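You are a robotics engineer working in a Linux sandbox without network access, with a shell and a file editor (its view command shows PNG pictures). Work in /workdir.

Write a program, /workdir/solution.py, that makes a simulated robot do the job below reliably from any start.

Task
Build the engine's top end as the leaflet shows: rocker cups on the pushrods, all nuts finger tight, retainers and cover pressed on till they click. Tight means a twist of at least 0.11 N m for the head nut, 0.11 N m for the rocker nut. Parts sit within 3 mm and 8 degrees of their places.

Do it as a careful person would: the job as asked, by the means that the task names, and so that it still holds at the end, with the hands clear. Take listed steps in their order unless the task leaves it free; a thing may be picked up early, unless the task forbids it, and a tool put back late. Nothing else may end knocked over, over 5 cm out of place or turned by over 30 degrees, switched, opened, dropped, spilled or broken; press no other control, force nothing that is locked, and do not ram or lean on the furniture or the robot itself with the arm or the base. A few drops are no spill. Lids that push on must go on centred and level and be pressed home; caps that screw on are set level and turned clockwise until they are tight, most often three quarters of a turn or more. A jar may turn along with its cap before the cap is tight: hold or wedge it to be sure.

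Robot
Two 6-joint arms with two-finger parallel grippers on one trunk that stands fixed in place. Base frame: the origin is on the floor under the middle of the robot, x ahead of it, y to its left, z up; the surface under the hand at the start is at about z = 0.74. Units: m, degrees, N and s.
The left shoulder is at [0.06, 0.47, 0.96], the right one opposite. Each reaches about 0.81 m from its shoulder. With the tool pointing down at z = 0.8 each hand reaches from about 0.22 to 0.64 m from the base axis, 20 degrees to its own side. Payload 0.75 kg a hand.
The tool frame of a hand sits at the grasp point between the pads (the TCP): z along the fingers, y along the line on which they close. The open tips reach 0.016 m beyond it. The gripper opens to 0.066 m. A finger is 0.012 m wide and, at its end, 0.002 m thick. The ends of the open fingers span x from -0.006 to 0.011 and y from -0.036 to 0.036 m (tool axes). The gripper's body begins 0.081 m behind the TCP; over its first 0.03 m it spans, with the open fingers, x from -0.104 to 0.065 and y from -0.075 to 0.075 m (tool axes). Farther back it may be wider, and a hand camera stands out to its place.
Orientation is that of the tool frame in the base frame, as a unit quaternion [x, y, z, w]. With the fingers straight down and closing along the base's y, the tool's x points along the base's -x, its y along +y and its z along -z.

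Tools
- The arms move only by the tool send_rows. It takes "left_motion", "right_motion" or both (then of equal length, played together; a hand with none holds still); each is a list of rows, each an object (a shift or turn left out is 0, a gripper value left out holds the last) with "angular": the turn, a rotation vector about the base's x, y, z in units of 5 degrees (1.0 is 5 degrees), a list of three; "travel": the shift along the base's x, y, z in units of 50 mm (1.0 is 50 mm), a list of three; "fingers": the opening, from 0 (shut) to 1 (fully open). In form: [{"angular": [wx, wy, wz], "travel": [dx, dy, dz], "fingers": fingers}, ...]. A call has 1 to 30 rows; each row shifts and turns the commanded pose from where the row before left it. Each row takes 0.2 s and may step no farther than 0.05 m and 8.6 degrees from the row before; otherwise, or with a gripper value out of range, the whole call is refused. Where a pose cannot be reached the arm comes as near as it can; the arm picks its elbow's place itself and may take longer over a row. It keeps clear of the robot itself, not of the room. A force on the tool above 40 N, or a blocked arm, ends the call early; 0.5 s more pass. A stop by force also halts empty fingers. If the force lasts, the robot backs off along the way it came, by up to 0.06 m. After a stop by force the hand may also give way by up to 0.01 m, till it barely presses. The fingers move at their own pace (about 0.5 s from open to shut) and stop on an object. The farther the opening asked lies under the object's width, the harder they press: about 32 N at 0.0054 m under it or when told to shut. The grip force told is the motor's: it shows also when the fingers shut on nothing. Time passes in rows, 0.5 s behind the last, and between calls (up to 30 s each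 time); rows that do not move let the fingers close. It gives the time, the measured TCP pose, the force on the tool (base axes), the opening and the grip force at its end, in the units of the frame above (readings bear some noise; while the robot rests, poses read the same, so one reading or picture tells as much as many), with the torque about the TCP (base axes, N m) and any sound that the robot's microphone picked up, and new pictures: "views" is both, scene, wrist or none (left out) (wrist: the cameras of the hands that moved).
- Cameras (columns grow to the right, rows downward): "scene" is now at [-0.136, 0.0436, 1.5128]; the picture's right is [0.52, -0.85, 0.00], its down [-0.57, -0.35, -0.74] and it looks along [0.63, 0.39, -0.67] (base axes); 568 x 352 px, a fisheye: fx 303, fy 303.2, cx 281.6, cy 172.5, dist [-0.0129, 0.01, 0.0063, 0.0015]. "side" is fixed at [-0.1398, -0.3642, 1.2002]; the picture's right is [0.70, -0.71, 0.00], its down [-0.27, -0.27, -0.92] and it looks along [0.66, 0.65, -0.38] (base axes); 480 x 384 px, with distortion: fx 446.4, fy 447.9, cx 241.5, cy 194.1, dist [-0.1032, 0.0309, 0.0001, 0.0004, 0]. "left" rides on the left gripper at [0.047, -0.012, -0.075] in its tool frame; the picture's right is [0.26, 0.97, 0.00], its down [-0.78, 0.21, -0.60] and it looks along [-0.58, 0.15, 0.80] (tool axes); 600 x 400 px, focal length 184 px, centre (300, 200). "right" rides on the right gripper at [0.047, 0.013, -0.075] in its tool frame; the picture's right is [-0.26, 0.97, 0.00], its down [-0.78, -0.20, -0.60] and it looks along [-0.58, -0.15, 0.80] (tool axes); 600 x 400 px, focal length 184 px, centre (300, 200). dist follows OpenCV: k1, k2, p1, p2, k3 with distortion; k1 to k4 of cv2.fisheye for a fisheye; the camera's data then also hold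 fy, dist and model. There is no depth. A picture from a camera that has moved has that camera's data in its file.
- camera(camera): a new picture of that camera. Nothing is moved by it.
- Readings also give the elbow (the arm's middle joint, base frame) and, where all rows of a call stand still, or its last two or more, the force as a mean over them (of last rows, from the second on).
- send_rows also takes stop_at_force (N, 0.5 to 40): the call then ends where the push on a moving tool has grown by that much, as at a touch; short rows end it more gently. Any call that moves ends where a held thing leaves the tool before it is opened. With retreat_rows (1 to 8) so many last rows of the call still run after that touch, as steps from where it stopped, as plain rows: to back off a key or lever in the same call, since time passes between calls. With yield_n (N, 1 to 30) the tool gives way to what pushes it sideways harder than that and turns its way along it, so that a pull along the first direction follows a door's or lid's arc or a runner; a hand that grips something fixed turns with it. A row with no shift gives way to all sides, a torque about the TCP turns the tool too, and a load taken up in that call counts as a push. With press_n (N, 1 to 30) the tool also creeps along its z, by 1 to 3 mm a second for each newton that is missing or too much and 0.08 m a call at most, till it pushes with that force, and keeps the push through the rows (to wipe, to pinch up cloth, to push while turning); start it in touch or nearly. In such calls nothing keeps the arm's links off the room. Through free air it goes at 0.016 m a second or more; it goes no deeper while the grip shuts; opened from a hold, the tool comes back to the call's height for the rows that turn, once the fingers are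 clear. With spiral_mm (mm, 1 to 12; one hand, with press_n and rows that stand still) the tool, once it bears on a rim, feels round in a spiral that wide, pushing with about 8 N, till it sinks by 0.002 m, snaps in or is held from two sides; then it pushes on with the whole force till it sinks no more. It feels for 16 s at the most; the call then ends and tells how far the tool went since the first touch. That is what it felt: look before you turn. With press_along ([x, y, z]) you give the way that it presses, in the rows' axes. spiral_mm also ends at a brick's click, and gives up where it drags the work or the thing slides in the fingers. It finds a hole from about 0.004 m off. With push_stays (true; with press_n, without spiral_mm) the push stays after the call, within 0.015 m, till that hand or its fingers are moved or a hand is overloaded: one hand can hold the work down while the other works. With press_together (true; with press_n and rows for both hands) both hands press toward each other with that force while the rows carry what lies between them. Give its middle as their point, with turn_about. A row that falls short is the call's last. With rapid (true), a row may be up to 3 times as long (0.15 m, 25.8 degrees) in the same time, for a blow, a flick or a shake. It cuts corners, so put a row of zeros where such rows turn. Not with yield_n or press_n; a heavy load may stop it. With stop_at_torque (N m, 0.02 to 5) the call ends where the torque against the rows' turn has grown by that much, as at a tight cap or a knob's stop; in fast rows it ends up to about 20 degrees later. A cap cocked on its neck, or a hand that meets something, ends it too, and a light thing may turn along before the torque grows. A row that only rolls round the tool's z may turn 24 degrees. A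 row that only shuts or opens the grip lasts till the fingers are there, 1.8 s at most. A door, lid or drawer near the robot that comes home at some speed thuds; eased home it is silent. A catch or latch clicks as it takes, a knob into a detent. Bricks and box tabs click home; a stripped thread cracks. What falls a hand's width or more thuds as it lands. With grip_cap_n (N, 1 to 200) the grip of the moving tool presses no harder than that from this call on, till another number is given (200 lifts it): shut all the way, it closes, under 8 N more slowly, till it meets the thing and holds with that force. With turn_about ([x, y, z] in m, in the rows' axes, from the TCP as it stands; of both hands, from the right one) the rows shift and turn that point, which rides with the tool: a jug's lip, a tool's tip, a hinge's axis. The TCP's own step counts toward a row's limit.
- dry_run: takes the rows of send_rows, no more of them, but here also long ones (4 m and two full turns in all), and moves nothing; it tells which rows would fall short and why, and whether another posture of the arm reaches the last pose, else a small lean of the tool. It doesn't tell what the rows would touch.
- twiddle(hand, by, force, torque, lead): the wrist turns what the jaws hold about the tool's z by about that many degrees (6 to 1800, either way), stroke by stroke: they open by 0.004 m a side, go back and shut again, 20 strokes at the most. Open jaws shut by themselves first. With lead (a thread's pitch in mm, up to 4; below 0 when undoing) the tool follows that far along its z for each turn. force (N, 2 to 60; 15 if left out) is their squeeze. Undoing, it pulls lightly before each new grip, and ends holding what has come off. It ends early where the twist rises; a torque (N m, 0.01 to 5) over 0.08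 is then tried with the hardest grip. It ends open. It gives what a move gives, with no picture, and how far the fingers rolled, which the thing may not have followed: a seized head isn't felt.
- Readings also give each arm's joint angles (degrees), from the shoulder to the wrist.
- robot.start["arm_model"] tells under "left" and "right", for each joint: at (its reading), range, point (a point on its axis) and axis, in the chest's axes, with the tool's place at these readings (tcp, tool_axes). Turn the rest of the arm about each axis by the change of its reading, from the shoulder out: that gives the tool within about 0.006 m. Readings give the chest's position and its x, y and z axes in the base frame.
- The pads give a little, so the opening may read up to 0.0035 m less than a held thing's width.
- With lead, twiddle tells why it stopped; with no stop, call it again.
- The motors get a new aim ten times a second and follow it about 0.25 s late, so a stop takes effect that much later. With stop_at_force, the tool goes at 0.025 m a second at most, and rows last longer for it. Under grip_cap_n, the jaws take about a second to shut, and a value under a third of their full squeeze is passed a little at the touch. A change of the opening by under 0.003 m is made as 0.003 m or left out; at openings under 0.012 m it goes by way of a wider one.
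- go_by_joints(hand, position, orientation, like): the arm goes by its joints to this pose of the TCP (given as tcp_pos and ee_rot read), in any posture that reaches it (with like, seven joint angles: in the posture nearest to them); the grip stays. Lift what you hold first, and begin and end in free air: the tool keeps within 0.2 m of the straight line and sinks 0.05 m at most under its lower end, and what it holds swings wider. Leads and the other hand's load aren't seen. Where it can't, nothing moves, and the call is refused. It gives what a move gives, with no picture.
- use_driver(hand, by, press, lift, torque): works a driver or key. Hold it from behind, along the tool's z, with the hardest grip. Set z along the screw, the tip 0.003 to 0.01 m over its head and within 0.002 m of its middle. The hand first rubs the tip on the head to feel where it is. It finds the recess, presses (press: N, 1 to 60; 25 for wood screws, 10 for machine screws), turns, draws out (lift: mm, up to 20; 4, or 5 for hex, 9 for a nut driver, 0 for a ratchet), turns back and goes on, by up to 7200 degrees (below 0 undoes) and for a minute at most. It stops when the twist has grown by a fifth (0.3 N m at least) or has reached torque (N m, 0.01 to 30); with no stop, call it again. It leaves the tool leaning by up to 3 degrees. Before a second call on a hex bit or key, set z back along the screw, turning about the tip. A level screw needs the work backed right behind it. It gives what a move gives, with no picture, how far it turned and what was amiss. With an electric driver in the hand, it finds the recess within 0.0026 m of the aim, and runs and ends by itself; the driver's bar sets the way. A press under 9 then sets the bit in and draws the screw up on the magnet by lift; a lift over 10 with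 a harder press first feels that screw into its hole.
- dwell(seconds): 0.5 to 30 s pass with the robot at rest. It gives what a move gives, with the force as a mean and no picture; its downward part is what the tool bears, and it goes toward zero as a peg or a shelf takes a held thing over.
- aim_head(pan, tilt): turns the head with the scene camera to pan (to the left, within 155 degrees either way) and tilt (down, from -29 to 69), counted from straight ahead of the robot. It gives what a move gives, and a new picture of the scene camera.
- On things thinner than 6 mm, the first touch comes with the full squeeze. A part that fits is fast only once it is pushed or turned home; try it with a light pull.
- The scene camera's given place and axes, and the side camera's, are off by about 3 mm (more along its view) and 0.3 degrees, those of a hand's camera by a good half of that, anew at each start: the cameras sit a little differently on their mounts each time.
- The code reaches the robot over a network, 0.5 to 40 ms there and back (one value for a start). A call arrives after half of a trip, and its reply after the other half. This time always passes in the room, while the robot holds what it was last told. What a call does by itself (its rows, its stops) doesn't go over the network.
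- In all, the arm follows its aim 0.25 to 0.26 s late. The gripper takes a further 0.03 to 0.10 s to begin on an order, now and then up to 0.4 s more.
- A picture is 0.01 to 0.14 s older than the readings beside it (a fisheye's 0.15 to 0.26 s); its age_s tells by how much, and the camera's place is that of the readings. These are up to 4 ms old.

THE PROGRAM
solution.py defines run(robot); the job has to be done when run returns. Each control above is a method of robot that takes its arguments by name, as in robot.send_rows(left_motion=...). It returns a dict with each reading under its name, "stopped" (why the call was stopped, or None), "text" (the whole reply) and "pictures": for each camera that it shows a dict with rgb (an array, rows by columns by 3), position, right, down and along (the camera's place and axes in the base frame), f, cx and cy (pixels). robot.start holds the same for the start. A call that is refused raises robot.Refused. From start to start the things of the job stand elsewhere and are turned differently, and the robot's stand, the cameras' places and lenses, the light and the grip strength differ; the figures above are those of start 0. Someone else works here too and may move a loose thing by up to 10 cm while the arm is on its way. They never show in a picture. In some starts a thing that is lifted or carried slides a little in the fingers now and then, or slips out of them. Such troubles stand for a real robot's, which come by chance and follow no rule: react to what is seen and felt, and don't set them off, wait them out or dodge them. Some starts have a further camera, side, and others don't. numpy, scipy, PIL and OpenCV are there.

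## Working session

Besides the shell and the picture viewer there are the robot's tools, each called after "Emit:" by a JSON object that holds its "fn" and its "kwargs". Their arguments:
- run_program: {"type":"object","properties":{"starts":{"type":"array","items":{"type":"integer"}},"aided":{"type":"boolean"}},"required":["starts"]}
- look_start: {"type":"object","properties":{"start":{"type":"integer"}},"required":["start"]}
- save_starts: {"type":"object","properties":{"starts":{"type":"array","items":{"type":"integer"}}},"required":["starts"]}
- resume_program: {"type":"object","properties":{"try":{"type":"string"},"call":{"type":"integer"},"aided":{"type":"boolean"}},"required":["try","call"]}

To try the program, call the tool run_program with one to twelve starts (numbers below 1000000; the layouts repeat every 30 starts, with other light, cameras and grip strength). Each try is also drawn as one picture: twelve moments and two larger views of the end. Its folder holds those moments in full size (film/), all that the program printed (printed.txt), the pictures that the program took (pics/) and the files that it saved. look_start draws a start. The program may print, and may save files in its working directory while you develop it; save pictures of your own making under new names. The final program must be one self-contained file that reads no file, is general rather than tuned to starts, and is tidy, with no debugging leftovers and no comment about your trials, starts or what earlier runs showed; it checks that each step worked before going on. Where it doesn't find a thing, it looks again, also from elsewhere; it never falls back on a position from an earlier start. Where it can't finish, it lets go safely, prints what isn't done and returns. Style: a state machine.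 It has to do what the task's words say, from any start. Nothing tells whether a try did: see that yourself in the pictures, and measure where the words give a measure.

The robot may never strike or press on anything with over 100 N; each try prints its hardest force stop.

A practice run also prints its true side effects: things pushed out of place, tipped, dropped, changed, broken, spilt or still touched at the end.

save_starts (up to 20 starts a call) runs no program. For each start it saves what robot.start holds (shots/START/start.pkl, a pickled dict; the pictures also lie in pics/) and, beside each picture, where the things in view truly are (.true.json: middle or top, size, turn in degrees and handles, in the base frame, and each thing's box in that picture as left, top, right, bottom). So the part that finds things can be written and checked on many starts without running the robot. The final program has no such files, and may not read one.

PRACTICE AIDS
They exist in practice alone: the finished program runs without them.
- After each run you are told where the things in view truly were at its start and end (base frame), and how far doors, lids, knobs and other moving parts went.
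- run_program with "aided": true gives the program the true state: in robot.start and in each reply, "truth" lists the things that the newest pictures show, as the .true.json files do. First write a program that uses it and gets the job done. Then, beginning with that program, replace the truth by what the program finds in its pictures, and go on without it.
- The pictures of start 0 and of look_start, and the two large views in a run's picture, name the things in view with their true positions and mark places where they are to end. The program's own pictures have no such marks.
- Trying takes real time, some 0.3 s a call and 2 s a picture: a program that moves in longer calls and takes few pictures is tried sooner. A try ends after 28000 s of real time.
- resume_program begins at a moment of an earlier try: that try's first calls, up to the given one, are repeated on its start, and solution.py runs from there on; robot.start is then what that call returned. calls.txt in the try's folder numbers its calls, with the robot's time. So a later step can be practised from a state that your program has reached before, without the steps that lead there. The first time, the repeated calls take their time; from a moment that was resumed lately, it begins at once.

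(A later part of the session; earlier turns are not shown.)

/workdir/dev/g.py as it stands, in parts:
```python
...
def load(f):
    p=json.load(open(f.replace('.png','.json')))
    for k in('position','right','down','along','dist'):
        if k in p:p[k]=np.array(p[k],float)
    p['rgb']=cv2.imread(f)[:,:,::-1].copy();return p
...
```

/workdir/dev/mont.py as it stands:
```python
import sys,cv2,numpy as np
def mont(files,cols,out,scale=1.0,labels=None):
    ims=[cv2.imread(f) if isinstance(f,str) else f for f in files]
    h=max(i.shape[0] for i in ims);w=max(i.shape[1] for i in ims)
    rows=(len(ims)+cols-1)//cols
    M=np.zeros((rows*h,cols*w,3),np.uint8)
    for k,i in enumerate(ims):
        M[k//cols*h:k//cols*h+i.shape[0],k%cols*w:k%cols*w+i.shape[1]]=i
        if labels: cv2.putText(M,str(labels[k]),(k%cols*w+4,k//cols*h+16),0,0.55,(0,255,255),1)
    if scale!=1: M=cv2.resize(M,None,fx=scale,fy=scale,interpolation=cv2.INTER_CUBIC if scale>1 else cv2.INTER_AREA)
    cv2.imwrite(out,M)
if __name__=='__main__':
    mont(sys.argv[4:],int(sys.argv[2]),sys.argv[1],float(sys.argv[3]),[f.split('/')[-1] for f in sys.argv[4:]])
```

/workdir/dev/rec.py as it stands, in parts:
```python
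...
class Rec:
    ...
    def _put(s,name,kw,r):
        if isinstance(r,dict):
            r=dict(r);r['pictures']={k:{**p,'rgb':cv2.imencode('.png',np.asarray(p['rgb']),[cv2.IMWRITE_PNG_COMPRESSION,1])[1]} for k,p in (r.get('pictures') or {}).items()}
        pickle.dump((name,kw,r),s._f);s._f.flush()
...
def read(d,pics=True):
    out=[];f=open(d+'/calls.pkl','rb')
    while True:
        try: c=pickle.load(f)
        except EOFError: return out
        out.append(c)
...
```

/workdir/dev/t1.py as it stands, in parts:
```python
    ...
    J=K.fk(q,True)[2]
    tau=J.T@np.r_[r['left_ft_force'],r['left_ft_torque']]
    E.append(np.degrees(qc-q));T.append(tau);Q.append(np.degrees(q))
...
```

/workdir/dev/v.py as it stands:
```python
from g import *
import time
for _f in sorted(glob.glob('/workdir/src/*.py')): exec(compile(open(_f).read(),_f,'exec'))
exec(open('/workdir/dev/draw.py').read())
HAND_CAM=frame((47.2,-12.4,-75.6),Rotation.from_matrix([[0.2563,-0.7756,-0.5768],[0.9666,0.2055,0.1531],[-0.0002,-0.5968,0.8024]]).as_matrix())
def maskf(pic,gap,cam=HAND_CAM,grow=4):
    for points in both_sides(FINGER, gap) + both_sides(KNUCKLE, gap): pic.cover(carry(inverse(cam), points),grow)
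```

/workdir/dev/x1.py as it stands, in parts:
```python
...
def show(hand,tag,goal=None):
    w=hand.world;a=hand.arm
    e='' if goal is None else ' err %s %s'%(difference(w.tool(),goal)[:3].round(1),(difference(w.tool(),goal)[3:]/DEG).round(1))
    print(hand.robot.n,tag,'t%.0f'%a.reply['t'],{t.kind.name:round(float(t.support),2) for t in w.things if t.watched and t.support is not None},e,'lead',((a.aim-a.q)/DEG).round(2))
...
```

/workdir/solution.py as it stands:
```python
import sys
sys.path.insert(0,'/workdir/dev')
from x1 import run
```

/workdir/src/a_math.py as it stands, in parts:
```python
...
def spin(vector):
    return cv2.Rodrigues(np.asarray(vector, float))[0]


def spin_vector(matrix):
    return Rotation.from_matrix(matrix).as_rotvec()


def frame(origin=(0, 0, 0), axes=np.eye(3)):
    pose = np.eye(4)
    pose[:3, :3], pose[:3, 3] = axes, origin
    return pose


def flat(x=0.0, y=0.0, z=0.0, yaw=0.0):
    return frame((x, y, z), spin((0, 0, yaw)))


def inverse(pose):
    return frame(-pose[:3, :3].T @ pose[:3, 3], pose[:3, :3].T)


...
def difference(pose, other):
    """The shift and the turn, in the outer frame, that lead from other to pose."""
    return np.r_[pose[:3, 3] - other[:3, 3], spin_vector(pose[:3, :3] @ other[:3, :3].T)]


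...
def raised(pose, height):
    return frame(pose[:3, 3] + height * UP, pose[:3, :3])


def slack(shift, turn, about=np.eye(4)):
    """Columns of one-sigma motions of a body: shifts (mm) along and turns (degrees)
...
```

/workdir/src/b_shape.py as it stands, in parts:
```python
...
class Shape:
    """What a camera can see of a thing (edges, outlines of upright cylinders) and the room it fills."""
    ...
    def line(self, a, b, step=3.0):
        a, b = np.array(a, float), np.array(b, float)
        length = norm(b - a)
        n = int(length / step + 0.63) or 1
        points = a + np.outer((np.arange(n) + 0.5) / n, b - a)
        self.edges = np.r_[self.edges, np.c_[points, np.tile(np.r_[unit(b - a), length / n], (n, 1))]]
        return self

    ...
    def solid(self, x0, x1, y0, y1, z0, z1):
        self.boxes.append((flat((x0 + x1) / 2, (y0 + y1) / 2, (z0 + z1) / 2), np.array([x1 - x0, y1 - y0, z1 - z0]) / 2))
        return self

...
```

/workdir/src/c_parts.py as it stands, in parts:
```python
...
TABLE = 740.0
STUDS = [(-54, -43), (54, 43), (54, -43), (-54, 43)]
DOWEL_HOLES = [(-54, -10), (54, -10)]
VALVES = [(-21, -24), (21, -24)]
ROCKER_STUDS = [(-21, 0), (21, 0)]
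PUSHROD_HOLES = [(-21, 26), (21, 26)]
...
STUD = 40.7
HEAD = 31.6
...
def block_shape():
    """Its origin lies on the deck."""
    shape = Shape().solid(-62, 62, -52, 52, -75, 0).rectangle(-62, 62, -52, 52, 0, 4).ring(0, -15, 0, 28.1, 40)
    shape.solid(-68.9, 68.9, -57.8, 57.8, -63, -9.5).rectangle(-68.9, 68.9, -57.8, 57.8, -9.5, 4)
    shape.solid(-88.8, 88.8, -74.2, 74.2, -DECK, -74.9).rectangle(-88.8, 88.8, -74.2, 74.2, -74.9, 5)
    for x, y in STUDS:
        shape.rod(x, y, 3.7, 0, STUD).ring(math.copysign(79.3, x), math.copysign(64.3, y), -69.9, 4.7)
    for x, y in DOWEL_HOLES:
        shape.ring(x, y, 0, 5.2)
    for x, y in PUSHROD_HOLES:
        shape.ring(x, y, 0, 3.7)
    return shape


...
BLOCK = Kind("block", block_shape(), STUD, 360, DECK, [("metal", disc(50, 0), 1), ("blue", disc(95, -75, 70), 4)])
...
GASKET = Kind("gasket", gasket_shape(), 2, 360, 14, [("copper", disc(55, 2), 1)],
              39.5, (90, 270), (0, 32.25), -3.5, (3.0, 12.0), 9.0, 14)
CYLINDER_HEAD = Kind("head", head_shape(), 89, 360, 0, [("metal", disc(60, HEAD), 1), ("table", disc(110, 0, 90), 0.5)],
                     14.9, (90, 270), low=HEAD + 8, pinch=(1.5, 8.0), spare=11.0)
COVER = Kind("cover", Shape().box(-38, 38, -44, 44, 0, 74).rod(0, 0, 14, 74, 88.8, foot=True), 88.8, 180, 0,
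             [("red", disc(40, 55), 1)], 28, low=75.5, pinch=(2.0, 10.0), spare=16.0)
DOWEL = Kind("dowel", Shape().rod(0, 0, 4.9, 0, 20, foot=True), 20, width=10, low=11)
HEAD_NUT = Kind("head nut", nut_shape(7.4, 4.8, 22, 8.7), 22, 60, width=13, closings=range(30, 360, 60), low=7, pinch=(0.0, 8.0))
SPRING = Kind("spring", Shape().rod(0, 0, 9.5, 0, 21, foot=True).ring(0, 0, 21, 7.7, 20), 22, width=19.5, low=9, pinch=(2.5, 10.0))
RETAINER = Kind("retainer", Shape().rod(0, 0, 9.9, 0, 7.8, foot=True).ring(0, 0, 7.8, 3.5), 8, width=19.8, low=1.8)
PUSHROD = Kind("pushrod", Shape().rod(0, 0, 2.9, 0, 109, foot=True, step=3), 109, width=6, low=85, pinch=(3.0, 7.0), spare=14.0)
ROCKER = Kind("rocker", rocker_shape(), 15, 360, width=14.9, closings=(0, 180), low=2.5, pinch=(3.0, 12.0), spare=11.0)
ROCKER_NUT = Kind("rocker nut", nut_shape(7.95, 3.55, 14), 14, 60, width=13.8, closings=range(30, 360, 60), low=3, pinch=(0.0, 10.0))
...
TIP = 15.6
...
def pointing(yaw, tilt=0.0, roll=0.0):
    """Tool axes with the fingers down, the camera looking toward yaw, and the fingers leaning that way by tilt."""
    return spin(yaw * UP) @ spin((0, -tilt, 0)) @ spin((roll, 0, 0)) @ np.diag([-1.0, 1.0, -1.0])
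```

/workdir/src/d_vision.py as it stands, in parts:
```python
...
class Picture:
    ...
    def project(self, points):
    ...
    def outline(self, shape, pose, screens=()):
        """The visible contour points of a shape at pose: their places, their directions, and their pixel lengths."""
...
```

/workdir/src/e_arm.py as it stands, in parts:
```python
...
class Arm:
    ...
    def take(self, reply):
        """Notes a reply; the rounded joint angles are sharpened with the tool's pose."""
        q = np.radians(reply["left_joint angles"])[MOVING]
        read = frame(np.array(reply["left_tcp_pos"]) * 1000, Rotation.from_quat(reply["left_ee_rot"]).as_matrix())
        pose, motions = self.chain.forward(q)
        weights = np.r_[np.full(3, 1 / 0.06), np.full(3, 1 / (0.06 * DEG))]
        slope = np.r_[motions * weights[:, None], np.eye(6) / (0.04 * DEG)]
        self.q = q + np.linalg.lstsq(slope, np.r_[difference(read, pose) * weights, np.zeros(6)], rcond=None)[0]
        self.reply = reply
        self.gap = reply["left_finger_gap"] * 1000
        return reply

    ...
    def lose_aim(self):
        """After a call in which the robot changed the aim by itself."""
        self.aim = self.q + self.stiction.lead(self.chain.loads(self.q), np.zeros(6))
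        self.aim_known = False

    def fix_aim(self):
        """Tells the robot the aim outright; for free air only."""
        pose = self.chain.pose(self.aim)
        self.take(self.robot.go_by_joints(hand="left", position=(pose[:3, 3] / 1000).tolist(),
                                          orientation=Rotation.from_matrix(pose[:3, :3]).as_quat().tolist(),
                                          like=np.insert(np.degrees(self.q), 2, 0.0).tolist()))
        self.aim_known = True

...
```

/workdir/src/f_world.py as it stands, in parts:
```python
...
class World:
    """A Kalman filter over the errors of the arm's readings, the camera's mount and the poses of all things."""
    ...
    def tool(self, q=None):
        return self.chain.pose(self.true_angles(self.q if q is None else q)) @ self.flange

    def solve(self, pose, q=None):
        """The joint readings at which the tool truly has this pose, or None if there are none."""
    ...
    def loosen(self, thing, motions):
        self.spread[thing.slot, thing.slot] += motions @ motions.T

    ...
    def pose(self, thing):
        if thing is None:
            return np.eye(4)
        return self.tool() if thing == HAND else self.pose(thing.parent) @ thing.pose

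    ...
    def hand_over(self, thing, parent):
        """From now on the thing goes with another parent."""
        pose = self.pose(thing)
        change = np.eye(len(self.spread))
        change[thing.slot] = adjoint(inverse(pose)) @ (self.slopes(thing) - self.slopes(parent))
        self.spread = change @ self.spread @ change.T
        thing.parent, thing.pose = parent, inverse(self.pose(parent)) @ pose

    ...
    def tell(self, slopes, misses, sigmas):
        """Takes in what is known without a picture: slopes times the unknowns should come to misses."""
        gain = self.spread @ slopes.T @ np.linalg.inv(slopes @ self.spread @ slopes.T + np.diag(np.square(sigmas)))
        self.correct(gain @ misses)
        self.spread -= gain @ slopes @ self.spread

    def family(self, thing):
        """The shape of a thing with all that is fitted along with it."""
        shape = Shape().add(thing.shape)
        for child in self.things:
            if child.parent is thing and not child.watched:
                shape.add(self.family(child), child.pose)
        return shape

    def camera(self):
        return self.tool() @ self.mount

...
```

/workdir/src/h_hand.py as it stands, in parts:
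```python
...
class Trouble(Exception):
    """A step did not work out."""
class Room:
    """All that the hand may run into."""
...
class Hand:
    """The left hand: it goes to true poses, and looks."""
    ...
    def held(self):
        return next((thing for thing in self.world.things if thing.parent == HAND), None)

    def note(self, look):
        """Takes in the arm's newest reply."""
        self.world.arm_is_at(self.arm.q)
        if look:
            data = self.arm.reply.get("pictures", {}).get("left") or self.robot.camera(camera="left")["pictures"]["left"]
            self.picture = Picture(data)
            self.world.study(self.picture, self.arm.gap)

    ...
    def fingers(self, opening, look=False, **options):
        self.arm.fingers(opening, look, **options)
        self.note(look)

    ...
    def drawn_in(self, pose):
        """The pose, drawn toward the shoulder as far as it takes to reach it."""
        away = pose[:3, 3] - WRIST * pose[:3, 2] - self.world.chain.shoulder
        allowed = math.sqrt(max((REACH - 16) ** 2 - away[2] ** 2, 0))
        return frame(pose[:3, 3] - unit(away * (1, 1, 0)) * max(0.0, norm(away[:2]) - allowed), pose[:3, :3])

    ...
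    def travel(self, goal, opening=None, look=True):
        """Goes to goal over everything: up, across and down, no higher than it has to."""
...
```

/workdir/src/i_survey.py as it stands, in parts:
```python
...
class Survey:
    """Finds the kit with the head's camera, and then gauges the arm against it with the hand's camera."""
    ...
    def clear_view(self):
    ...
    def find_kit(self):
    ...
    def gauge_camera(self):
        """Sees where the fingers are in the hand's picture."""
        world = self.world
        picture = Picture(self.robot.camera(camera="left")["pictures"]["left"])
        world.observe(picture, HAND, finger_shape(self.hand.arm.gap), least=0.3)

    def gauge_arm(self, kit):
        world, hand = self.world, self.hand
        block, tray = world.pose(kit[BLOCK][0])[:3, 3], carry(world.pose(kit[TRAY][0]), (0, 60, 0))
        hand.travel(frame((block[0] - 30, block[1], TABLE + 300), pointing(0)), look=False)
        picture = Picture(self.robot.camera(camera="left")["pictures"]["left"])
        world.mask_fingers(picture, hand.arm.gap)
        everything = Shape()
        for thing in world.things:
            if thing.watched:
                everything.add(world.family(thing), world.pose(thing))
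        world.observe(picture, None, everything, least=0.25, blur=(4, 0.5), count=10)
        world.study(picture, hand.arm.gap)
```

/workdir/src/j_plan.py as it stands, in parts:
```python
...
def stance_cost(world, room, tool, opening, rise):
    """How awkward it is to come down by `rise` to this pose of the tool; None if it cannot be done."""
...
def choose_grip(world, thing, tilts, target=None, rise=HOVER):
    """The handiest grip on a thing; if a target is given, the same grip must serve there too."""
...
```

```bash
cd /workdir; python3 - <<'E'
import re
p='src/c_parts.py';s=open(p).read()
s=s.replace('''    shape = Shape().solid(-62, 62, -52, 52, -75, 0).rectangle''','''    shape = Shape().solid(-62, 62, -52, 52, -75, 0).rectangle''')
open(p,'w').write(s)
p='src/i_survey.py';s=open(p).read()
s=s.replace('''        world.study(picture, hand.arm.gap)
''','''        world.study(picture, hand.arm.gap)
        for (x, y, _), height, yaw, tilt in ((block, 230, -70, 5), (tray, 170, -40, 20), (block, 200, 50, 15), (block, 170, 0, 0)):
            goal = hand.drawn_in(frame((x, y, TABLE + height), pointing(yaw * DEG, tilt * DEG)))
            if world.solve(goal) is not None:
                hand.travel(goal)
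''')
open(p,'w').write(s)
E
cat > src/k_work.py <<'E'
# ------------------------------------------------------------------ the work


class Job:
    """One part and its seat, given in the frame of the thing that it goes on."""

    def __init__(self, thing, base, seat, entry, drop=0.0):
        self.thing, self.kind, self.base, self.seat = thing, thing.kind, base, seat
        self.entry = entry    # how far over its seat the part first meets what guides it
        self.drop = drop      # how far over its seat it is let go
        self.yaw = 0.0


def list_jobs(kit):
    block, head = kit[BLOCK][0], kit[CYLINDER_HEAD][0]
    steps = [(DOWEL, block, DOWEL_HOLES, -10.0, 10.0, 0.0),
             (GASKET, block, [(0, 0)], 0.0, STUD, 4.5),
             (CYLINDER_HEAD, block, [(0, 0)], 2.0, STUD - 2, 0.0),
             (HEAD_NUT, block, STUDS, HEAD + 2, STUD - HEAD - 2, 0.0),
             (SPRING, head, VALVES, HEAD + 5.9, 31.8, 0.0),
             (RETAINER, head, VALVES, HEAD + 27.9, 9.8, 0.0),
             (PUSHROD, head, PUSHROD_HOLES, -32.0, HEAD + 37.9, 0.0),
             (ROCKER, head, ROCKER_STUDS, HEAD + 41.5, 15.9, 0.0),
             (ROCKER_NUT, head, ROCKER_STUDS, HEAD + 53.5, 3.9, 0.0),
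             (COVER, head, [(0, 0)], HEAD, 70.0, 0.0)]
    return [Job(thing, base, flat(x, y, z), entry, drop)
            for kind, base, places, z, entry, drop in steps for thing, (x, y) in zip(kit[kind], places)]


class Builder:
    def __init__(self, robot):
        self.robot = robot
        self.hand = Hand(robot)
        self.world = self.hand.world
        self.jobs = []

    def survey(self):
        survey = Survey(self.robot, self.hand)
        survey.clear_view()
        self.kit = survey.find_kit()
        survey.gauge_camera()
        survey.gauge_arm(self.kit)
        self.jobs = list_jobs(self.kit)

    def seat(self, job):
        return self.world.pose(job.base) @ job.seat

    def pick(self, job):
        hand, world, thing, kind = self.hand, self.world, job.thing, job.kind
        if not thing.watched:
            thing.watched = True
            world.loosen(thing, slack((0.7, 0.7, 0.1), (0.2, 0.2, 1)))
        rise = 45 if kind is PUSHROD else 30
        target = raised(self.seat(job), job.drop) if kind.period == 2 * math.pi else None
        grip = self.grip = choose_grip(world, thing, range(0, 52, 4), target, rise)
        if grip is None:
            raise Trouble(f"there is no way to grip the {kind.name}")
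        hand.travel(raised(grip.tool(world.pose(thing)), rise + kind.height - kind.low), grip.opening)
        hand.line(raised(grip.tool(world.pose(thing)), kind.height - kind.low + 5), look=True)
        hand.line(grip.tool(world.pose(thing)), 4, look=True)
        hand.fingers(0, grip_cap_n=kind.force)
        world.hand_over(thing, HAND)
        self.settle_in_hand(thing)
        hand.line(raised(world.tool(), rise), 5, look=True)

    def settle_in_hand(self, thing):
        """The shutting pads draw the part to their middle and square it up."""
        world, kind = self.world, thing.kind
        middle = thing.pose @ flat(*kind.at[:2], min(kind.low + 5, kind.height))
        about = frame(inverse(thing.pose)[:3, :3] @ (middle[:3, 3] - thing.pose[:3, 3]), thing.pose[:3, :3].T)
        world.loosen(thing, slack((0.4, 5, 0.4), (5, 1.0, 5 if kind.period else 0.1), about))
        for _ in range(2):
            axes, slopes, misses = thing.pose[:3, :3], [], []
            spot = about[:3, 3]
            slopes.append(np.r_[axes[1], np.cross(spot, axes[1])])
            misses.append(-carry(thing.pose, spot)[1])
            ways = [UP] + ([np.cross(UP, min((spin(c * DEG * UP)[:, 0] for c in kind.closings), key=lambda v: v @ axes[1]))] if kind.closings else [])
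            for way in ways:
                slopes.append(np.r_[0, 0, 0, np.cross(way, axes[1])])
                misses.append(-axes[1] @ way)
            rows = np.zeros((len(slopes), len(world.spread)))
            rows[:, thing.slot] = slopes
            world.tell(rows, np.array(misses), [0.25, 0.7 * DEG, 0.7 * DEG][:len(slopes)])

    def aim(self, job, height, shift=(0, 0)):
        return self.seat(job) @ flat(*shift, height, job.yaw) @ inverse(job.thing.pose)

    def offset(self, job):
        return inverse(self.seat(job)) @ self.world.pose(job.thing)

    def carry(self, job):
        hand, world, kind = self.hand, self.world, job.kind
        room, best = Room(world), (math.inf, None)
        for job.yaw in np.arange(0, 2 * math.pi, kind.period if kind.period and kind.period > 2 else 10 * DEG):
            cost = stance_cost(world, room, self.aim(job, job.drop), kind.width + 8, job.entry + 10)
            if cost is not None and cost < best[0]:
                best = cost, job.yaw
        if best[1] is None:
            raise Trouble(f"the hand does not fit where the {kind.name} goes")
        job.yaw = best[1]
        hand.travel(self.aim(job, job.entry + 22))
        hand.line(self.aim(job, job.entry + 6), 5, look=True)
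E
cat > dev/h.py <<'E'
"""Development harness: logging, checkpoints."""
from v import *
from rec import *
import v as _v, io
np.set_printoptions(suppress=True,linewidth=200,precision=2)
KINDS={k.name:k for k in vars(_v).values() if isinstance(k,Kind)}
class P(pickle.Pickler):
    def persistent_id(s,o):
        if isinstance(o,Kind): return 'k'+o.name
        if isinstance(o,(Rec,Play)): return 'robot'
        if isinstance(o,Picture): return 'none'
        if isinstance(o,Shape):
            for k in KINDS.values():
                if k.shape is o: return 's'+k.name
        if isinstance(o,np.ndarray) and o.ndim==3 and o.dtype==np.uint8: return 'none'
def save(b,tag=''):
    with open('ck_%04d_%.2f.pkl'%(b.robot.n,b.hand.arm.reply['t']),'wb') as f: P(f).dump((b,b.robot.n))
    print('== ck',b.robot.n,tag)
def restore(path,robot):
    class U(pickle.Unpickler):
        def persistent_load(s,i): return robot if i=='robot' else None if i=='none' else KINDS[i[1:]] if i[0]=='k' else KINDS[i[1:]].shape
    b,robot.n=U(open(path,'rb')).load();return b
def begin(robot):
    robot=Rec(robot)
    if robot.start['t']>1:
        c=glob.glob('/workdir/runs/*/ck_*.pkl');c=[f for f in c if abs(float(f.split('_')[-1][:-4])-robot.start['t'])<1.0]
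        for f in sorted(c,reverse=True):
            b=restore(f,robot)
            if np.abs(np.array(b.hand.arm.reply['left_joint angles'])-robot.start['left_joint angles']).max()<0.25: print('resumed',f);robot.base=robot.n;robot._put('resumed',{},f);return b
        raise SystemExit('no checkpoint')
    return Builder(robot)
def pose6(p): return '%s %s'%(p[:3,3].round(1),(spin_vector(p[:3,:3])/DEG).round(1))
def state(hand):
    w=hand.world;a=hand.arm;r=a.reply
    return 'F%s gap %.1f/%.0fN'%(np.array(r['left_ft_force']).round(0),a.gap,r['left_grasp_force'])
def sups(w): return ' '.join('%s:%.2f'%(t.kind.name.replace(' ','')[:7],t.support) for t in w.things if t.watched and t.support is not None)
def extra(r):
    keep=[l for l in r['text'].split('\n') if not re.match(r'(t|left_\w+( angles)?|right_\w+( angles)?|chest \w+|head pan, tilt|truth)\s*:',l)]
    return ' | '.join(keep)[:400]
import re
def wrap_method(cls,name):
    f=getattr(cls,name)
    def g(s,*a,**k):
        r=f(s,*a,**k);w=s.world
        e=''
        if a and isinstance(a[0],np.ndarray) and a[0].shape==(4,4):
            d=difference(w.tool(),a[0]);e='err %s %s'%((carry(w.tool(),(0,0,TIP))-carry(a[0],(0,0,TIP))).round(1),(d[3:]/DEG).round(1))
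        look=k.get('look',name=='travel')
        print(' ',s.robot.n,'t%.0f'%s.arm.reply['t'],name,e,state(s),sups(w) if look else '',('held '+pose6(s.held.pose)) if s.held and look else '',extra(s.arm.reply))
        return r
    setattr(cls,name,g)
for n in('line','travel','fingers'): wrap_method(Hand,n)
_study=World.study
def study(s,pic,gap):
    _study(s,pic,gap)
    if DRAW[0]:
        back=inverse(s.camera());sh={t:s.family(t) for t in s.things if t.watched}
        items=[(sh[t],back@s.pose(t),[(sh[o],back@s.pose(o)) for o in sh if o is not t]) for t in sh]
        uv=[pic.project(carry(it[1],pic.outline(*it)[0])) for it in items]
        pickle.dump((uv,[t.kind.name for t in sh],cv2.imencode('.png',pic.rgb[:,:,::-1])[1]),open('ov_%04d.pkl'%DRAW[0].n,'wb'))
DRAW=[None]
World.study=study
E
cat > dev/ov.py <<'E'
"""ov.py run 'n n n' [box x0,y0,x1,y1] [scale] [cols] [raw]"""
import sys,pickle,cv2,numpy as np,glob
from mont import mont
d=glob.glob('/workdir/runs/'+sys.argv[1]+'*')[0];ns=sys.argv[2].split()
have=sorted(int(f[-8:-4]) for f in glob.glob(d+'/ov_*.pkl'))
N=[]
for n in ns:
    if '-' in n: a,b=map(int,n.split('-'));N+=[h for h in have if a<=h<=b]
    else: N.append(int(n))
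box=np.array([int(x) for x in (sys.argv[3] if len(sys.argv)>3 and sys.argv[3]!='all' else '0,0,600,400').split(',')]);s=float(sys.argv[4]) if len(sys.argv)>4 else 1;cols=int(sys.argv[5]) if len(sys.argv)>5 else 3
ims=[]
for n in N:
    uv,names,png=pickle.load(open(d+'/ov_%04d.pkl'%n,'rb'));im=cv2.imdecode(png,1)
    im=(255*(im/255.)**.8).astype(np.uint8)
    c=cv2.resize(im[box[1]:box[3],box[0]:box[2]],None,fx=s,fy=s,interpolation=cv2.INTER_CUBIC)
    if len(sys.argv)<=6:
      for k,U in enumerate(uv):
        for u in U: cv2.circle(c,tuple((((np.clip(u,-999,999)-box[:2]+.5)*s-.5)*8).astype(int)),5 if s<2 else 8,[(0,0,255),(0,255,0),(255,255,0),(255,0,255),(0,255,255)][k%5],-1,cv2.LINE_AA,3)
    ims.append(cv2.rotate(c,cv2.ROTATE_180))
mont(ims,cols,'/workdir/tmp/m.png',1,N)
E
cat > dev/x2.py <<'E'
from h import *
def off(b,job,tag=''): print('   OFF',tag,pose6(b.offset(job)))
def run(robot):
    b=begin(robot);DRAW[0]=b.robot;hand=b.hand;w=b.world;arm=hand.arm
    b.survey();save(b,'survey')
    for i,job in enumerate(b.jobs[:2]):
        b.pick(job);print('grip',b.grip.yaw/DEG,b.grip.tilt/DEG);save(b,'picked');b.carry(job);off(b,job);save(b,'carried')
        if i==0:
            for h in (4,3,2,-1,-4,-7,-10,-12):
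                hand.line(b.aim(job,job.entry+h),3,look=True,free=h>0);off(b,job,h)
        else:
            hand.line(b.aim(job,job.entry+2,(1.5,1.0)),3,look=True);off(b,job)
            arm.take(b.robot.send_rows(left_motion=[{}]*10,press_n=10,spiral_mm=4,press_along=[0,0,-1],views='wrist'));arm.lose_aim();hand.note(True);print(arm.reply['text']);off(b,job)
        hand.fingers(job.kind.width+10,look=False)
        w.hand_over(job.thing,job.base);w.loosen(job.thing,slack(1,2))
        hand.line(raised(w.tool(),30),look=True);off(b,job,'after')
        if not arm.aim_known: arm.fix_aim();hand.note(False)
        save(b,'done')
E
echo "import sys
sys.path.insert(0,'/workdir/dev')
from x2 import run" > solution.py; cd dev; python3 -c "import x2"
```

```text
(no output)
```

Emit:
{"fn": "run_program", "kwargs": {"starts": [0]}}

```text
start 0: the program ran to its end; ended at 120 s after 40 calls; force stops 0; side effects: none; picture: runs/008_start0/film.png
truly, at the start (base frame, m): locating dowel middle [0.566, 0.089, 0.76], turned -111.0 degrees; locating dowel middle [0.548, 0.042, 0.76], turned -111.0 degrees; copper head gasket middle [0.355, 0.532, 0.755], turned -76.0 degrees; cylinder head middle [0.53, 0.536, 0.784], turned -76.0 degrees; valve spring middle [0.51, 0.11, 0.761], turned -111.0 degrees; engine pushrod middle [0.522, -0.023, 0.805], turned -111.0 degrees; rocker arm middle [0.444, 0.018, 0.757], turned -111.0 degrees; valve spring middle [0.492, 0.064, 0.761], turned -111.0 degrees; engine pushrod middle [0.503, -0.075, 0.805], turned -111.0 degrees; rocker arm middle [0.427, -0.024, 0.757], turned -111.0 degrees; head nut middle [0.398, 0.153, 0.761], turned -111.0 degrees; head nut middle [0.377, 0.099, 0.761], turned -111.0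 degrees; head nut middle [0.356, 0.045, 0.761], turned -111.0 degrees; head nut middle [0.335, -0.009, 0.761], turned -111.0 degrees; spring retainer middle [0.454, 0.132, 0.754], turned -111.0 degrees; rocker nut middle [0.439, -0.074, 0.757], turned -111.0 degrees
truly, at the end (base frame, m): locating dowel middle [0.445, 0.394, 0.824], turned -80.0 degrees; locating dowel middle [0.445, 0.286, 0.824], turned -55.0 degrees; copper head gasket middle [0.355, 0.532, 0.755], turned -76.0 degrees; cylinder head middle [0.53, 0.536, 0.784], turned -76.0 degrees; valve spring middle [0.509, 0.111, 0.761], turned -111.0 degrees; engine pushrod middle [0.522, -0.023, 0.805], turned -111.0 degrees; rocker arm middle [0.443, 0.018, 0.757], turned -111.0 degrees; valve spring middle [0.491, 0.064, 0.761], turned -111.0 degrees; engine pushrod middle [0.503, -0.074, 0.805], turned -111.0 degrees; rocker arm middle [0.427, -0.024, 0.757], turned -111.0 degrees; head nut middle [0.397, 0.153, 0.761], turned -111.0 degrees; head nut middle [0.376, 0.099, 0.761], turned -111.0 degrees; head nut middle [0.356, 0.045, 0.761], turned -111.0 degrees; head nut middle [0.335, -0.009, 0.761], turned -111.0 degrees; spring retainer middle [0.453, 0.132, 0.754], turned -111.0 degrees; rocker nut middle [0.439, -0.073, 0.757], turned -111.0 degrees

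  33 t90 line err [ 1.2  0.3 -3.1] [0.1 0.1 0.1] F[-1. -0. -2.] gap 8.6/32N tray:0.66 dowel:0.82 held [ 7.4 -0.  25.6] [  86.  -138.4  -14.7] left joints allow a turn about the tool's z of: [160.0, -180.0]
grip -48.0 20.0
== ck 33 picked
  34 t94 travel err [ 1.  -0.2  1.5] [-0.4 -0.2 -0. ] F[ 3. -3. -1.] gap 8.6/32N block:0.74 tray:0.53 gasket:0.97 head:0.74 dowel:0.39 dowel:0.96 held [ 7.2  0.  25.5] [  86.  -138.5  -14.6] left joints allow a turn about the tool's z of: [220.0, -120.0]
  35 t96 line err [-2.   0.1 -1.1] [-0.   0.1  0.3] F[0. 0. 2.] gap 8.6/32N block:0.73 tray:0.62 head:0.82 dowel:0.68 held [ 7.2  0.  25.5] [  86.  -138.4  -14.6] left joints allow a turn about the tool's z of: [220.0, -120.0]
   OFF  [-0.1 -1.9 14.9] [-0.1 -0.  30.3]
== ck 35 carried
  36 t97 line err [-2.7  2.3 -1.1] [0.3 0.3 0.3] F[-3.  2.  3.] gap 8.6/32N block:0.71 tray:0.64 head:0.83 dowel:0.60 held [ 7.2  0.  25.5] [  86.  -138.4  -14.6] left joints allow a turn about the tool's z of: [220.0, -120.0]
   OFF  [-0.8 -1.8 10.9] [-0.2  0.4 30.4]
t: 115.3
left_tcp_pos: [0.4434, 0.2837, 0.8403]
left_ee_rot: [-0.015, 0.983, 0.01, 0.18]
left_ft_force: [6.1, 1.1, 9.0]
left_mean force: [-1.43, -0.39, 9.28]
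left_ft_torque: [0.09, 0.06, 0.03]
left_finger_gap: 0.0086
left_grasp_force: 32.5
left_joint angles: [31.5, 17.1, 0.0, 115.3, -22.6, 32.5, 50.7]
left_elbow: [0.184, 0.394, 1.229]
right_tcp_pos: [0.2997, -0.3996, 1.068]
right_ee_rot: [0.0, 1.0, 0.002, -0.002]
right_ft_force: [-0.1, 0.7, -0.3]
right_mean force: [0.22, 0.06, -0.07]
right_ft_torque: [0.02, 0.0, -0.02]
right_finger_gap: 0.0659
right_grasp_force: 0.0
right_joint angles: [16.1, -20.6, 0.0, 109.5, 0.3, 91.3, 16.1]
right_elbow: [0.012, -0.4841, 1.2619]
left joints allow a turn about the tool's z of: [220.0, -120.0]
the left tool went since the first touch: [-0.0008, 0.0001, -0.0013]
chest position: [-0.0001, -0.0001, 0.96]
chest axes: [[1.0, 0.0, 0.0001], [0.0, 1.0, 0.0], [-0.0001, 0.0, 1.0]]
head pan, tilt: [28.0, 48.0]
   OFF  [ 0.4 -0.1  1.7] [ 0.7 -0.  29.1]
  38 t117 fingers  F[ 1. -0. -0.] gap 19.4/0N   left_mean force: [0.55, -0.29, 0.8] | right_mean force: [0.03, 0.12, -0.47] | left joints allow a turn about the tool's z of: [220.0, -120.0]
  39 t119 line err [-11.3   0.2  -7.2] [0.5 1.9 0. ] F[ 0.  1. -2.] gap 19.8/0N block:0.76 tray:0.60 gasket:0.96 head:0.73 dowel:0.61 dowel:0.42  left joints allow a turn about the tool's z of: [220.0, -120.0]
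   OFF after [ 0.7 -0.3  1.9] [ 0.6 -0.1 29.2]
== ck 40 done
```

```bash
cd /workdir; sed -i "s/keep=\[l for l in r\['text'\].split('\\\\n') if not re.match(r'(t|/keep=[l for l in r['text'].split('\\\\n') if not re.match(r'(t|left joints allow.*|right_mean force|/" dev/h.py; grep -n keep= dev/h.py; sed 's/left joints allow.*//' runs/008_start0/printed.txt | cut -c1-240 | head -62; cat runs/008_start0/calls.txt | cut -c1-100 | tail -12; python3 dev/ov.py 008 "13-39" 170,50,430,250 1.75 4
```

```text
38:    keep=[l for l in r['text'].split('\n') if not re.match(r'(t|left joints allow.*|right_mean force|left_\w+( angles)?|right_\w+( angles)?|chest \w+|head pan, tilt|truth)\s*:',l)]
  6 t24 travel err [4.  0.7 1.9] [ 0.6 -0.5  0.1] F[-4.  2. -1.] gap 65.9/0N   
  8 t29 travel err [ 1.2 -0.4  0.4] [-0.2 -0.5  0. ] F[0. 0. 1.] gap 65.9/0N block:0.79 tray:0.67 head:0.88  
  9 t33 travel err [-2.   1.9  2.8] [ 0.   0.1 -0.4] F[-3.  3. -0.] gap 65.9/0N tray:0.72  
  10 t38 travel err [-0.1 -1.6 -1.7] [-0.1  0.6 -0.1] F[ 3. -2. -0.] gap 65.9/0N block:0.70 gasket:0.92 head:0.61  
  11 t41 travel err [ 0.5 -0.1 -1.9] [-0.  -0.2 -0.1] F[-3.  1. -1.] gap 65.9/0N block:0.82 tray:0.60 gasket:0.96 cover:0.73 head:0.81  
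== ck 11 survey
  12 t45 travel err [ 1.6  0.2 -0.9] [ 0.2 -0.1 -0.2] F[-5.  4. -0.] gap 22.0/0N tray:0.62 dowel:0.54  
  13 t47 line err [-0.  -1.   2.4] [-0.1 -0.1 -0.5] F[-2.  1.  1.] gap 22.0/0N tray:0.66 dowel:0.43  
  14 t50 line err [ 1.  -0.1  0.4] [-0.2 -0.3 -0.5] F[-0. -0.  1.] gap 22.0/0N tray:0.66 dowel:0.60  
  15 t51 fingers  F[-7.  5.  3.] gap 8.6/32N   left_mean force: [-3.15, 2.22, 2.31] | right_mean force: [1.1, 0.31, 0.04] | 
  16 t53 line err [-0.3  0.4 -2. ] [ 0.2 -0.1 -0.1] F[ 2. -2. -2.] gap 8.6/32N tray:0.66 dowel:0.81 held [ 7.2 -0.  26.9] [ 101.8 -132.1  -14.3] 
grip -36.0 16.0
== ck 16 picked
  17 t59 travel err [1.8 0.3 2.6] [ 0.1 -0.5  0. ] F[ 2. -0.  1.] gap 8.6/32N block:0.67 tray:0.49 gasket:0.94 head:0.72 dowel:0.86 held [ 7.   0.1 26.9] [ 101.8 -132.2  -14. ] 
  18 t61 line err [-0.   0.8  1.5] [ 0.3 -0.2  0.1] F[0. 0. 1.] gap 8.6/32N block:0.66 tray:0.57 gasket:0.93 head:0.75 dowel:0.65 held [ 7.   0.1 26.9] [ 101.8 -132.2  -14. ] 
   OFF  [-0.7  0.  17.5] [ 0.2  0.3 10.1]
== ck 18 carried
  19 t62 line err [-1.6  0.6 -1. ] [0.5 0.5 0.2] F[-4.  1.  0.] gap 8.6/32N block:0.66 tray:0.51 gasket:0.91 head:0.76 held [ 7.   0.1 26.9] [ 101.8 -132.2  -14. ] 
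   OFF 4 [-0.6 -1.8 13. ] [-0.5  0.6 10.2]
  20 t64 line err [ 0.6 -0.2  0.3] [-0.1  0.1 -0.1] F[ 3. -1. -1.] gap 8.6/32N block:0.66 tray:0.55 gasket:0.94 head:0.79 dowel:0.67 held [ 7.   0.1 26.8] [ 101.8 -132.2  -14. ] 
   OFF 3 [ 0.2  0.5 13.4] [-0.1  0.   9.9]
  21 t65 line err [-0.1  0.1 -0.5] [ 0.1  0.4 -0.1] F[ 1.  0. -0.] gap 8.6/33N block:0.65 tray:0.51 gasket:0.94 head:0.78 held [ 7.   0.1 26.8] [ 101.8 -132.2  -14. ] 
   OFF 2 [-0.1 -0.2 11.6] [-0.4  0.1  9.9]
  22 t66 line err [ 0.9 -0.3  1.7] [-0.1 -0.  -0.1] F[-3. -0.  8.] gap 8.6/32N block:0.64 tray:0.54 gasket:0.95 head:0.78 held [ 7.   0.1 26.8] [ 101.8 -132.2  -14. ] 
   OFF -1 [ 0.3  0.9 10.7] [ 0.  -0.1  9.9]
  23 t68 line err [ 0.8 -0.4  4.1] [-0.1 -0.1 -0.1] F[-6. -0.  9.] gap 8.6/32N block:0.66 tray:0.56 gasket:0.94 head:0.76 held [ 7.   0.1 26.8] [ 101.8 -132.2  -14. ] 
   OFF -4 [ 0.4  0.9 10.1] [ 0.1 -0.1  9.9]
  24 t70 line err [ 0.5 -0.2  0.3] [-0.1 -0.1 -0.2] F[-2. -0.  7.] gap 8.6/32N block:0.61 tray:0.49 gasket:0.94 head:0.81 held [ 7.   0.1 26.8] [ 101.8 -132.2  -14. ] 
   OFF -7 [0.3 0.5 3.3] [ 0.1 -0.1  9.8]
  25 t71 line err [ 0.5 -0.2  3.2] [-0.1 -0.1 -0.2] F[-7.  1.  9.] gap 8.6/32N block:0.63 tray:0.50 gasket:0.94 head:0.81 held [ 7.   0.1 26.8] [ 101.8 -132.2  -14. ] 
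   OFF -10 [0.3 0.6 3.2] [ 0.1 -0.1  9.8]
  26 t73 line err [ 0.8 -0.2  4.7] [-0.2 -0.5 -0.1] F[-5.  2. 18.] gap 8.6/32N block:0.61 tray:0.53 gasket:0.94 head:0.77 held [ 7.   0.1 26.8] [ 101.8 -132.2  -14. ] 
   OFF -12 [0.3 1.  2.7] [ 0.5 -0.2  9.9]
  27 t75 fingers  F[0. 0. 0.] gap 19.4/0N   left_mean force: [-0.68, 0.14, 1.38] | right_mean force: [0.6, 0.1, -0.28] | 
  28 t76 line err [-1.9  1.2 -2.4] [0.3 0.4 0. ] F[-1.  1. -2.] gap 19.4/0N block:0.71 tray:0.50 gasket:0.94 head:0.71 dowel:0.46  
   OFF after [0.3 0.8 3.3] [-0.2 -0.6  9.9]
== ck 28 done
  29 t83 travel err [-1.   1.   0.2] [0.2 0.2 0.2] F[-1.  1.  0.] gap 22.7/0N tray:0.67 dowel:0.57  
  30 t85 line err [ 0.8 -1.   1.2] [ 0.1 -0.   0.3] F[-0.  0.  1.] gap 22.7/0N tray:0.63 dowel:0.57  
  31 t86 line err [ 0.6 -0.3  0. ] [ 0.1 -0.2  0.4] F[-0.  0.  1.] gap 22.7/0N tray:0.65 dowel:0.64  
  32 t88 fingers  F[ 2. -2.  5.] gap 8.3/32N   left_mean force: [1.17, -0.85, 5.93] | right_mean force: [0.49, 0.18, 0.01] | 
  33 t90 line err [ 1.2  0.3 -3.1] [0.1 0.1 0.1] F[-1. -0. -2.] gap 8.6/32N tray:0.66 dowel:0.82 held [ 7.4 -0.  25.6] [  86.  -138.4  -14.7] 
grip -48.0 20.0
== ck 33 picked
  34 t94 travel err [ 1.  -0.2  1.5] [-0.4 -0.2 -0. ] F[ 3. -3. -1.] gap 8.6/32N block:0.74 tray:0.53 gasket:0.97 head:0.74 dowel:0.39 dowel:0.96 held [ 7.2  0.  25.5] [  86.  -138.5  -14.6] 
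  35 t96 line err [-2.   0.1 -1.1] [-0.   0.1  0.3] F[0. 0. 2.] gap 8.6/32N block:0.73 tray:0.62 head:0.82 dowel:0.68 held [ 7.2  0.  25.5] [  86.  -138.4  -14.6] 
   OFF  [-0.1 -1.9 14.9] [-0.1 -0.  30.3]
== ck 35 carried
  36 t97 line err [-2.7  2.3 -1.1] [0.3 0.3 0.3] F[-3.  2.  3.] gap 8.6/32N block:0.71 tray:0.64 head:0.83 dowel:0.60 held [ 7.2  0.  25.5] [  86.  -138.4  -14.6] 
   OFF  [-0.8 -1.8 10.9] [-0.2  0.4 30.4]
t: 115.3
left_tcp_pos: [0.4434, 0.2837, 0.8403]
left_ee_rot: [-0.015, 0.983, 0.01, 0.18]
left_ft_force: [6.1, 1.1, 9.0]
left_mean force: [-1.43, -0.39, 9.28]
left_ft_torque: [0.09, 0.06, 0.03]
left_finger_gap: 0.0086
left_grasp_force: 32.5
left_joint angles: [31.5, 17.1, 0.0, 115.3, -22.6, 32.5, 50.7]
left_elbow: [0.184, 0.394, 1.229]
right_tcp_pos: [0.2997, -0.3996, 1.068]
right_ee_rot: [0.0, 1.0, 0.002, -0.002]
29 82.8 s send_rows
30 84.7 s send_rows
31 86.5 s send_rows
32 87.6 s send_rows
33 90.0 s send_rows
34 93.9 s send_rows
35 95.9 s send_rows
36 97.4 s send_rows
37 115.3 s send_rows
38 117.3 s send_rows
39 119.0 s send_rows
40 120.0 s go_by_joints
```

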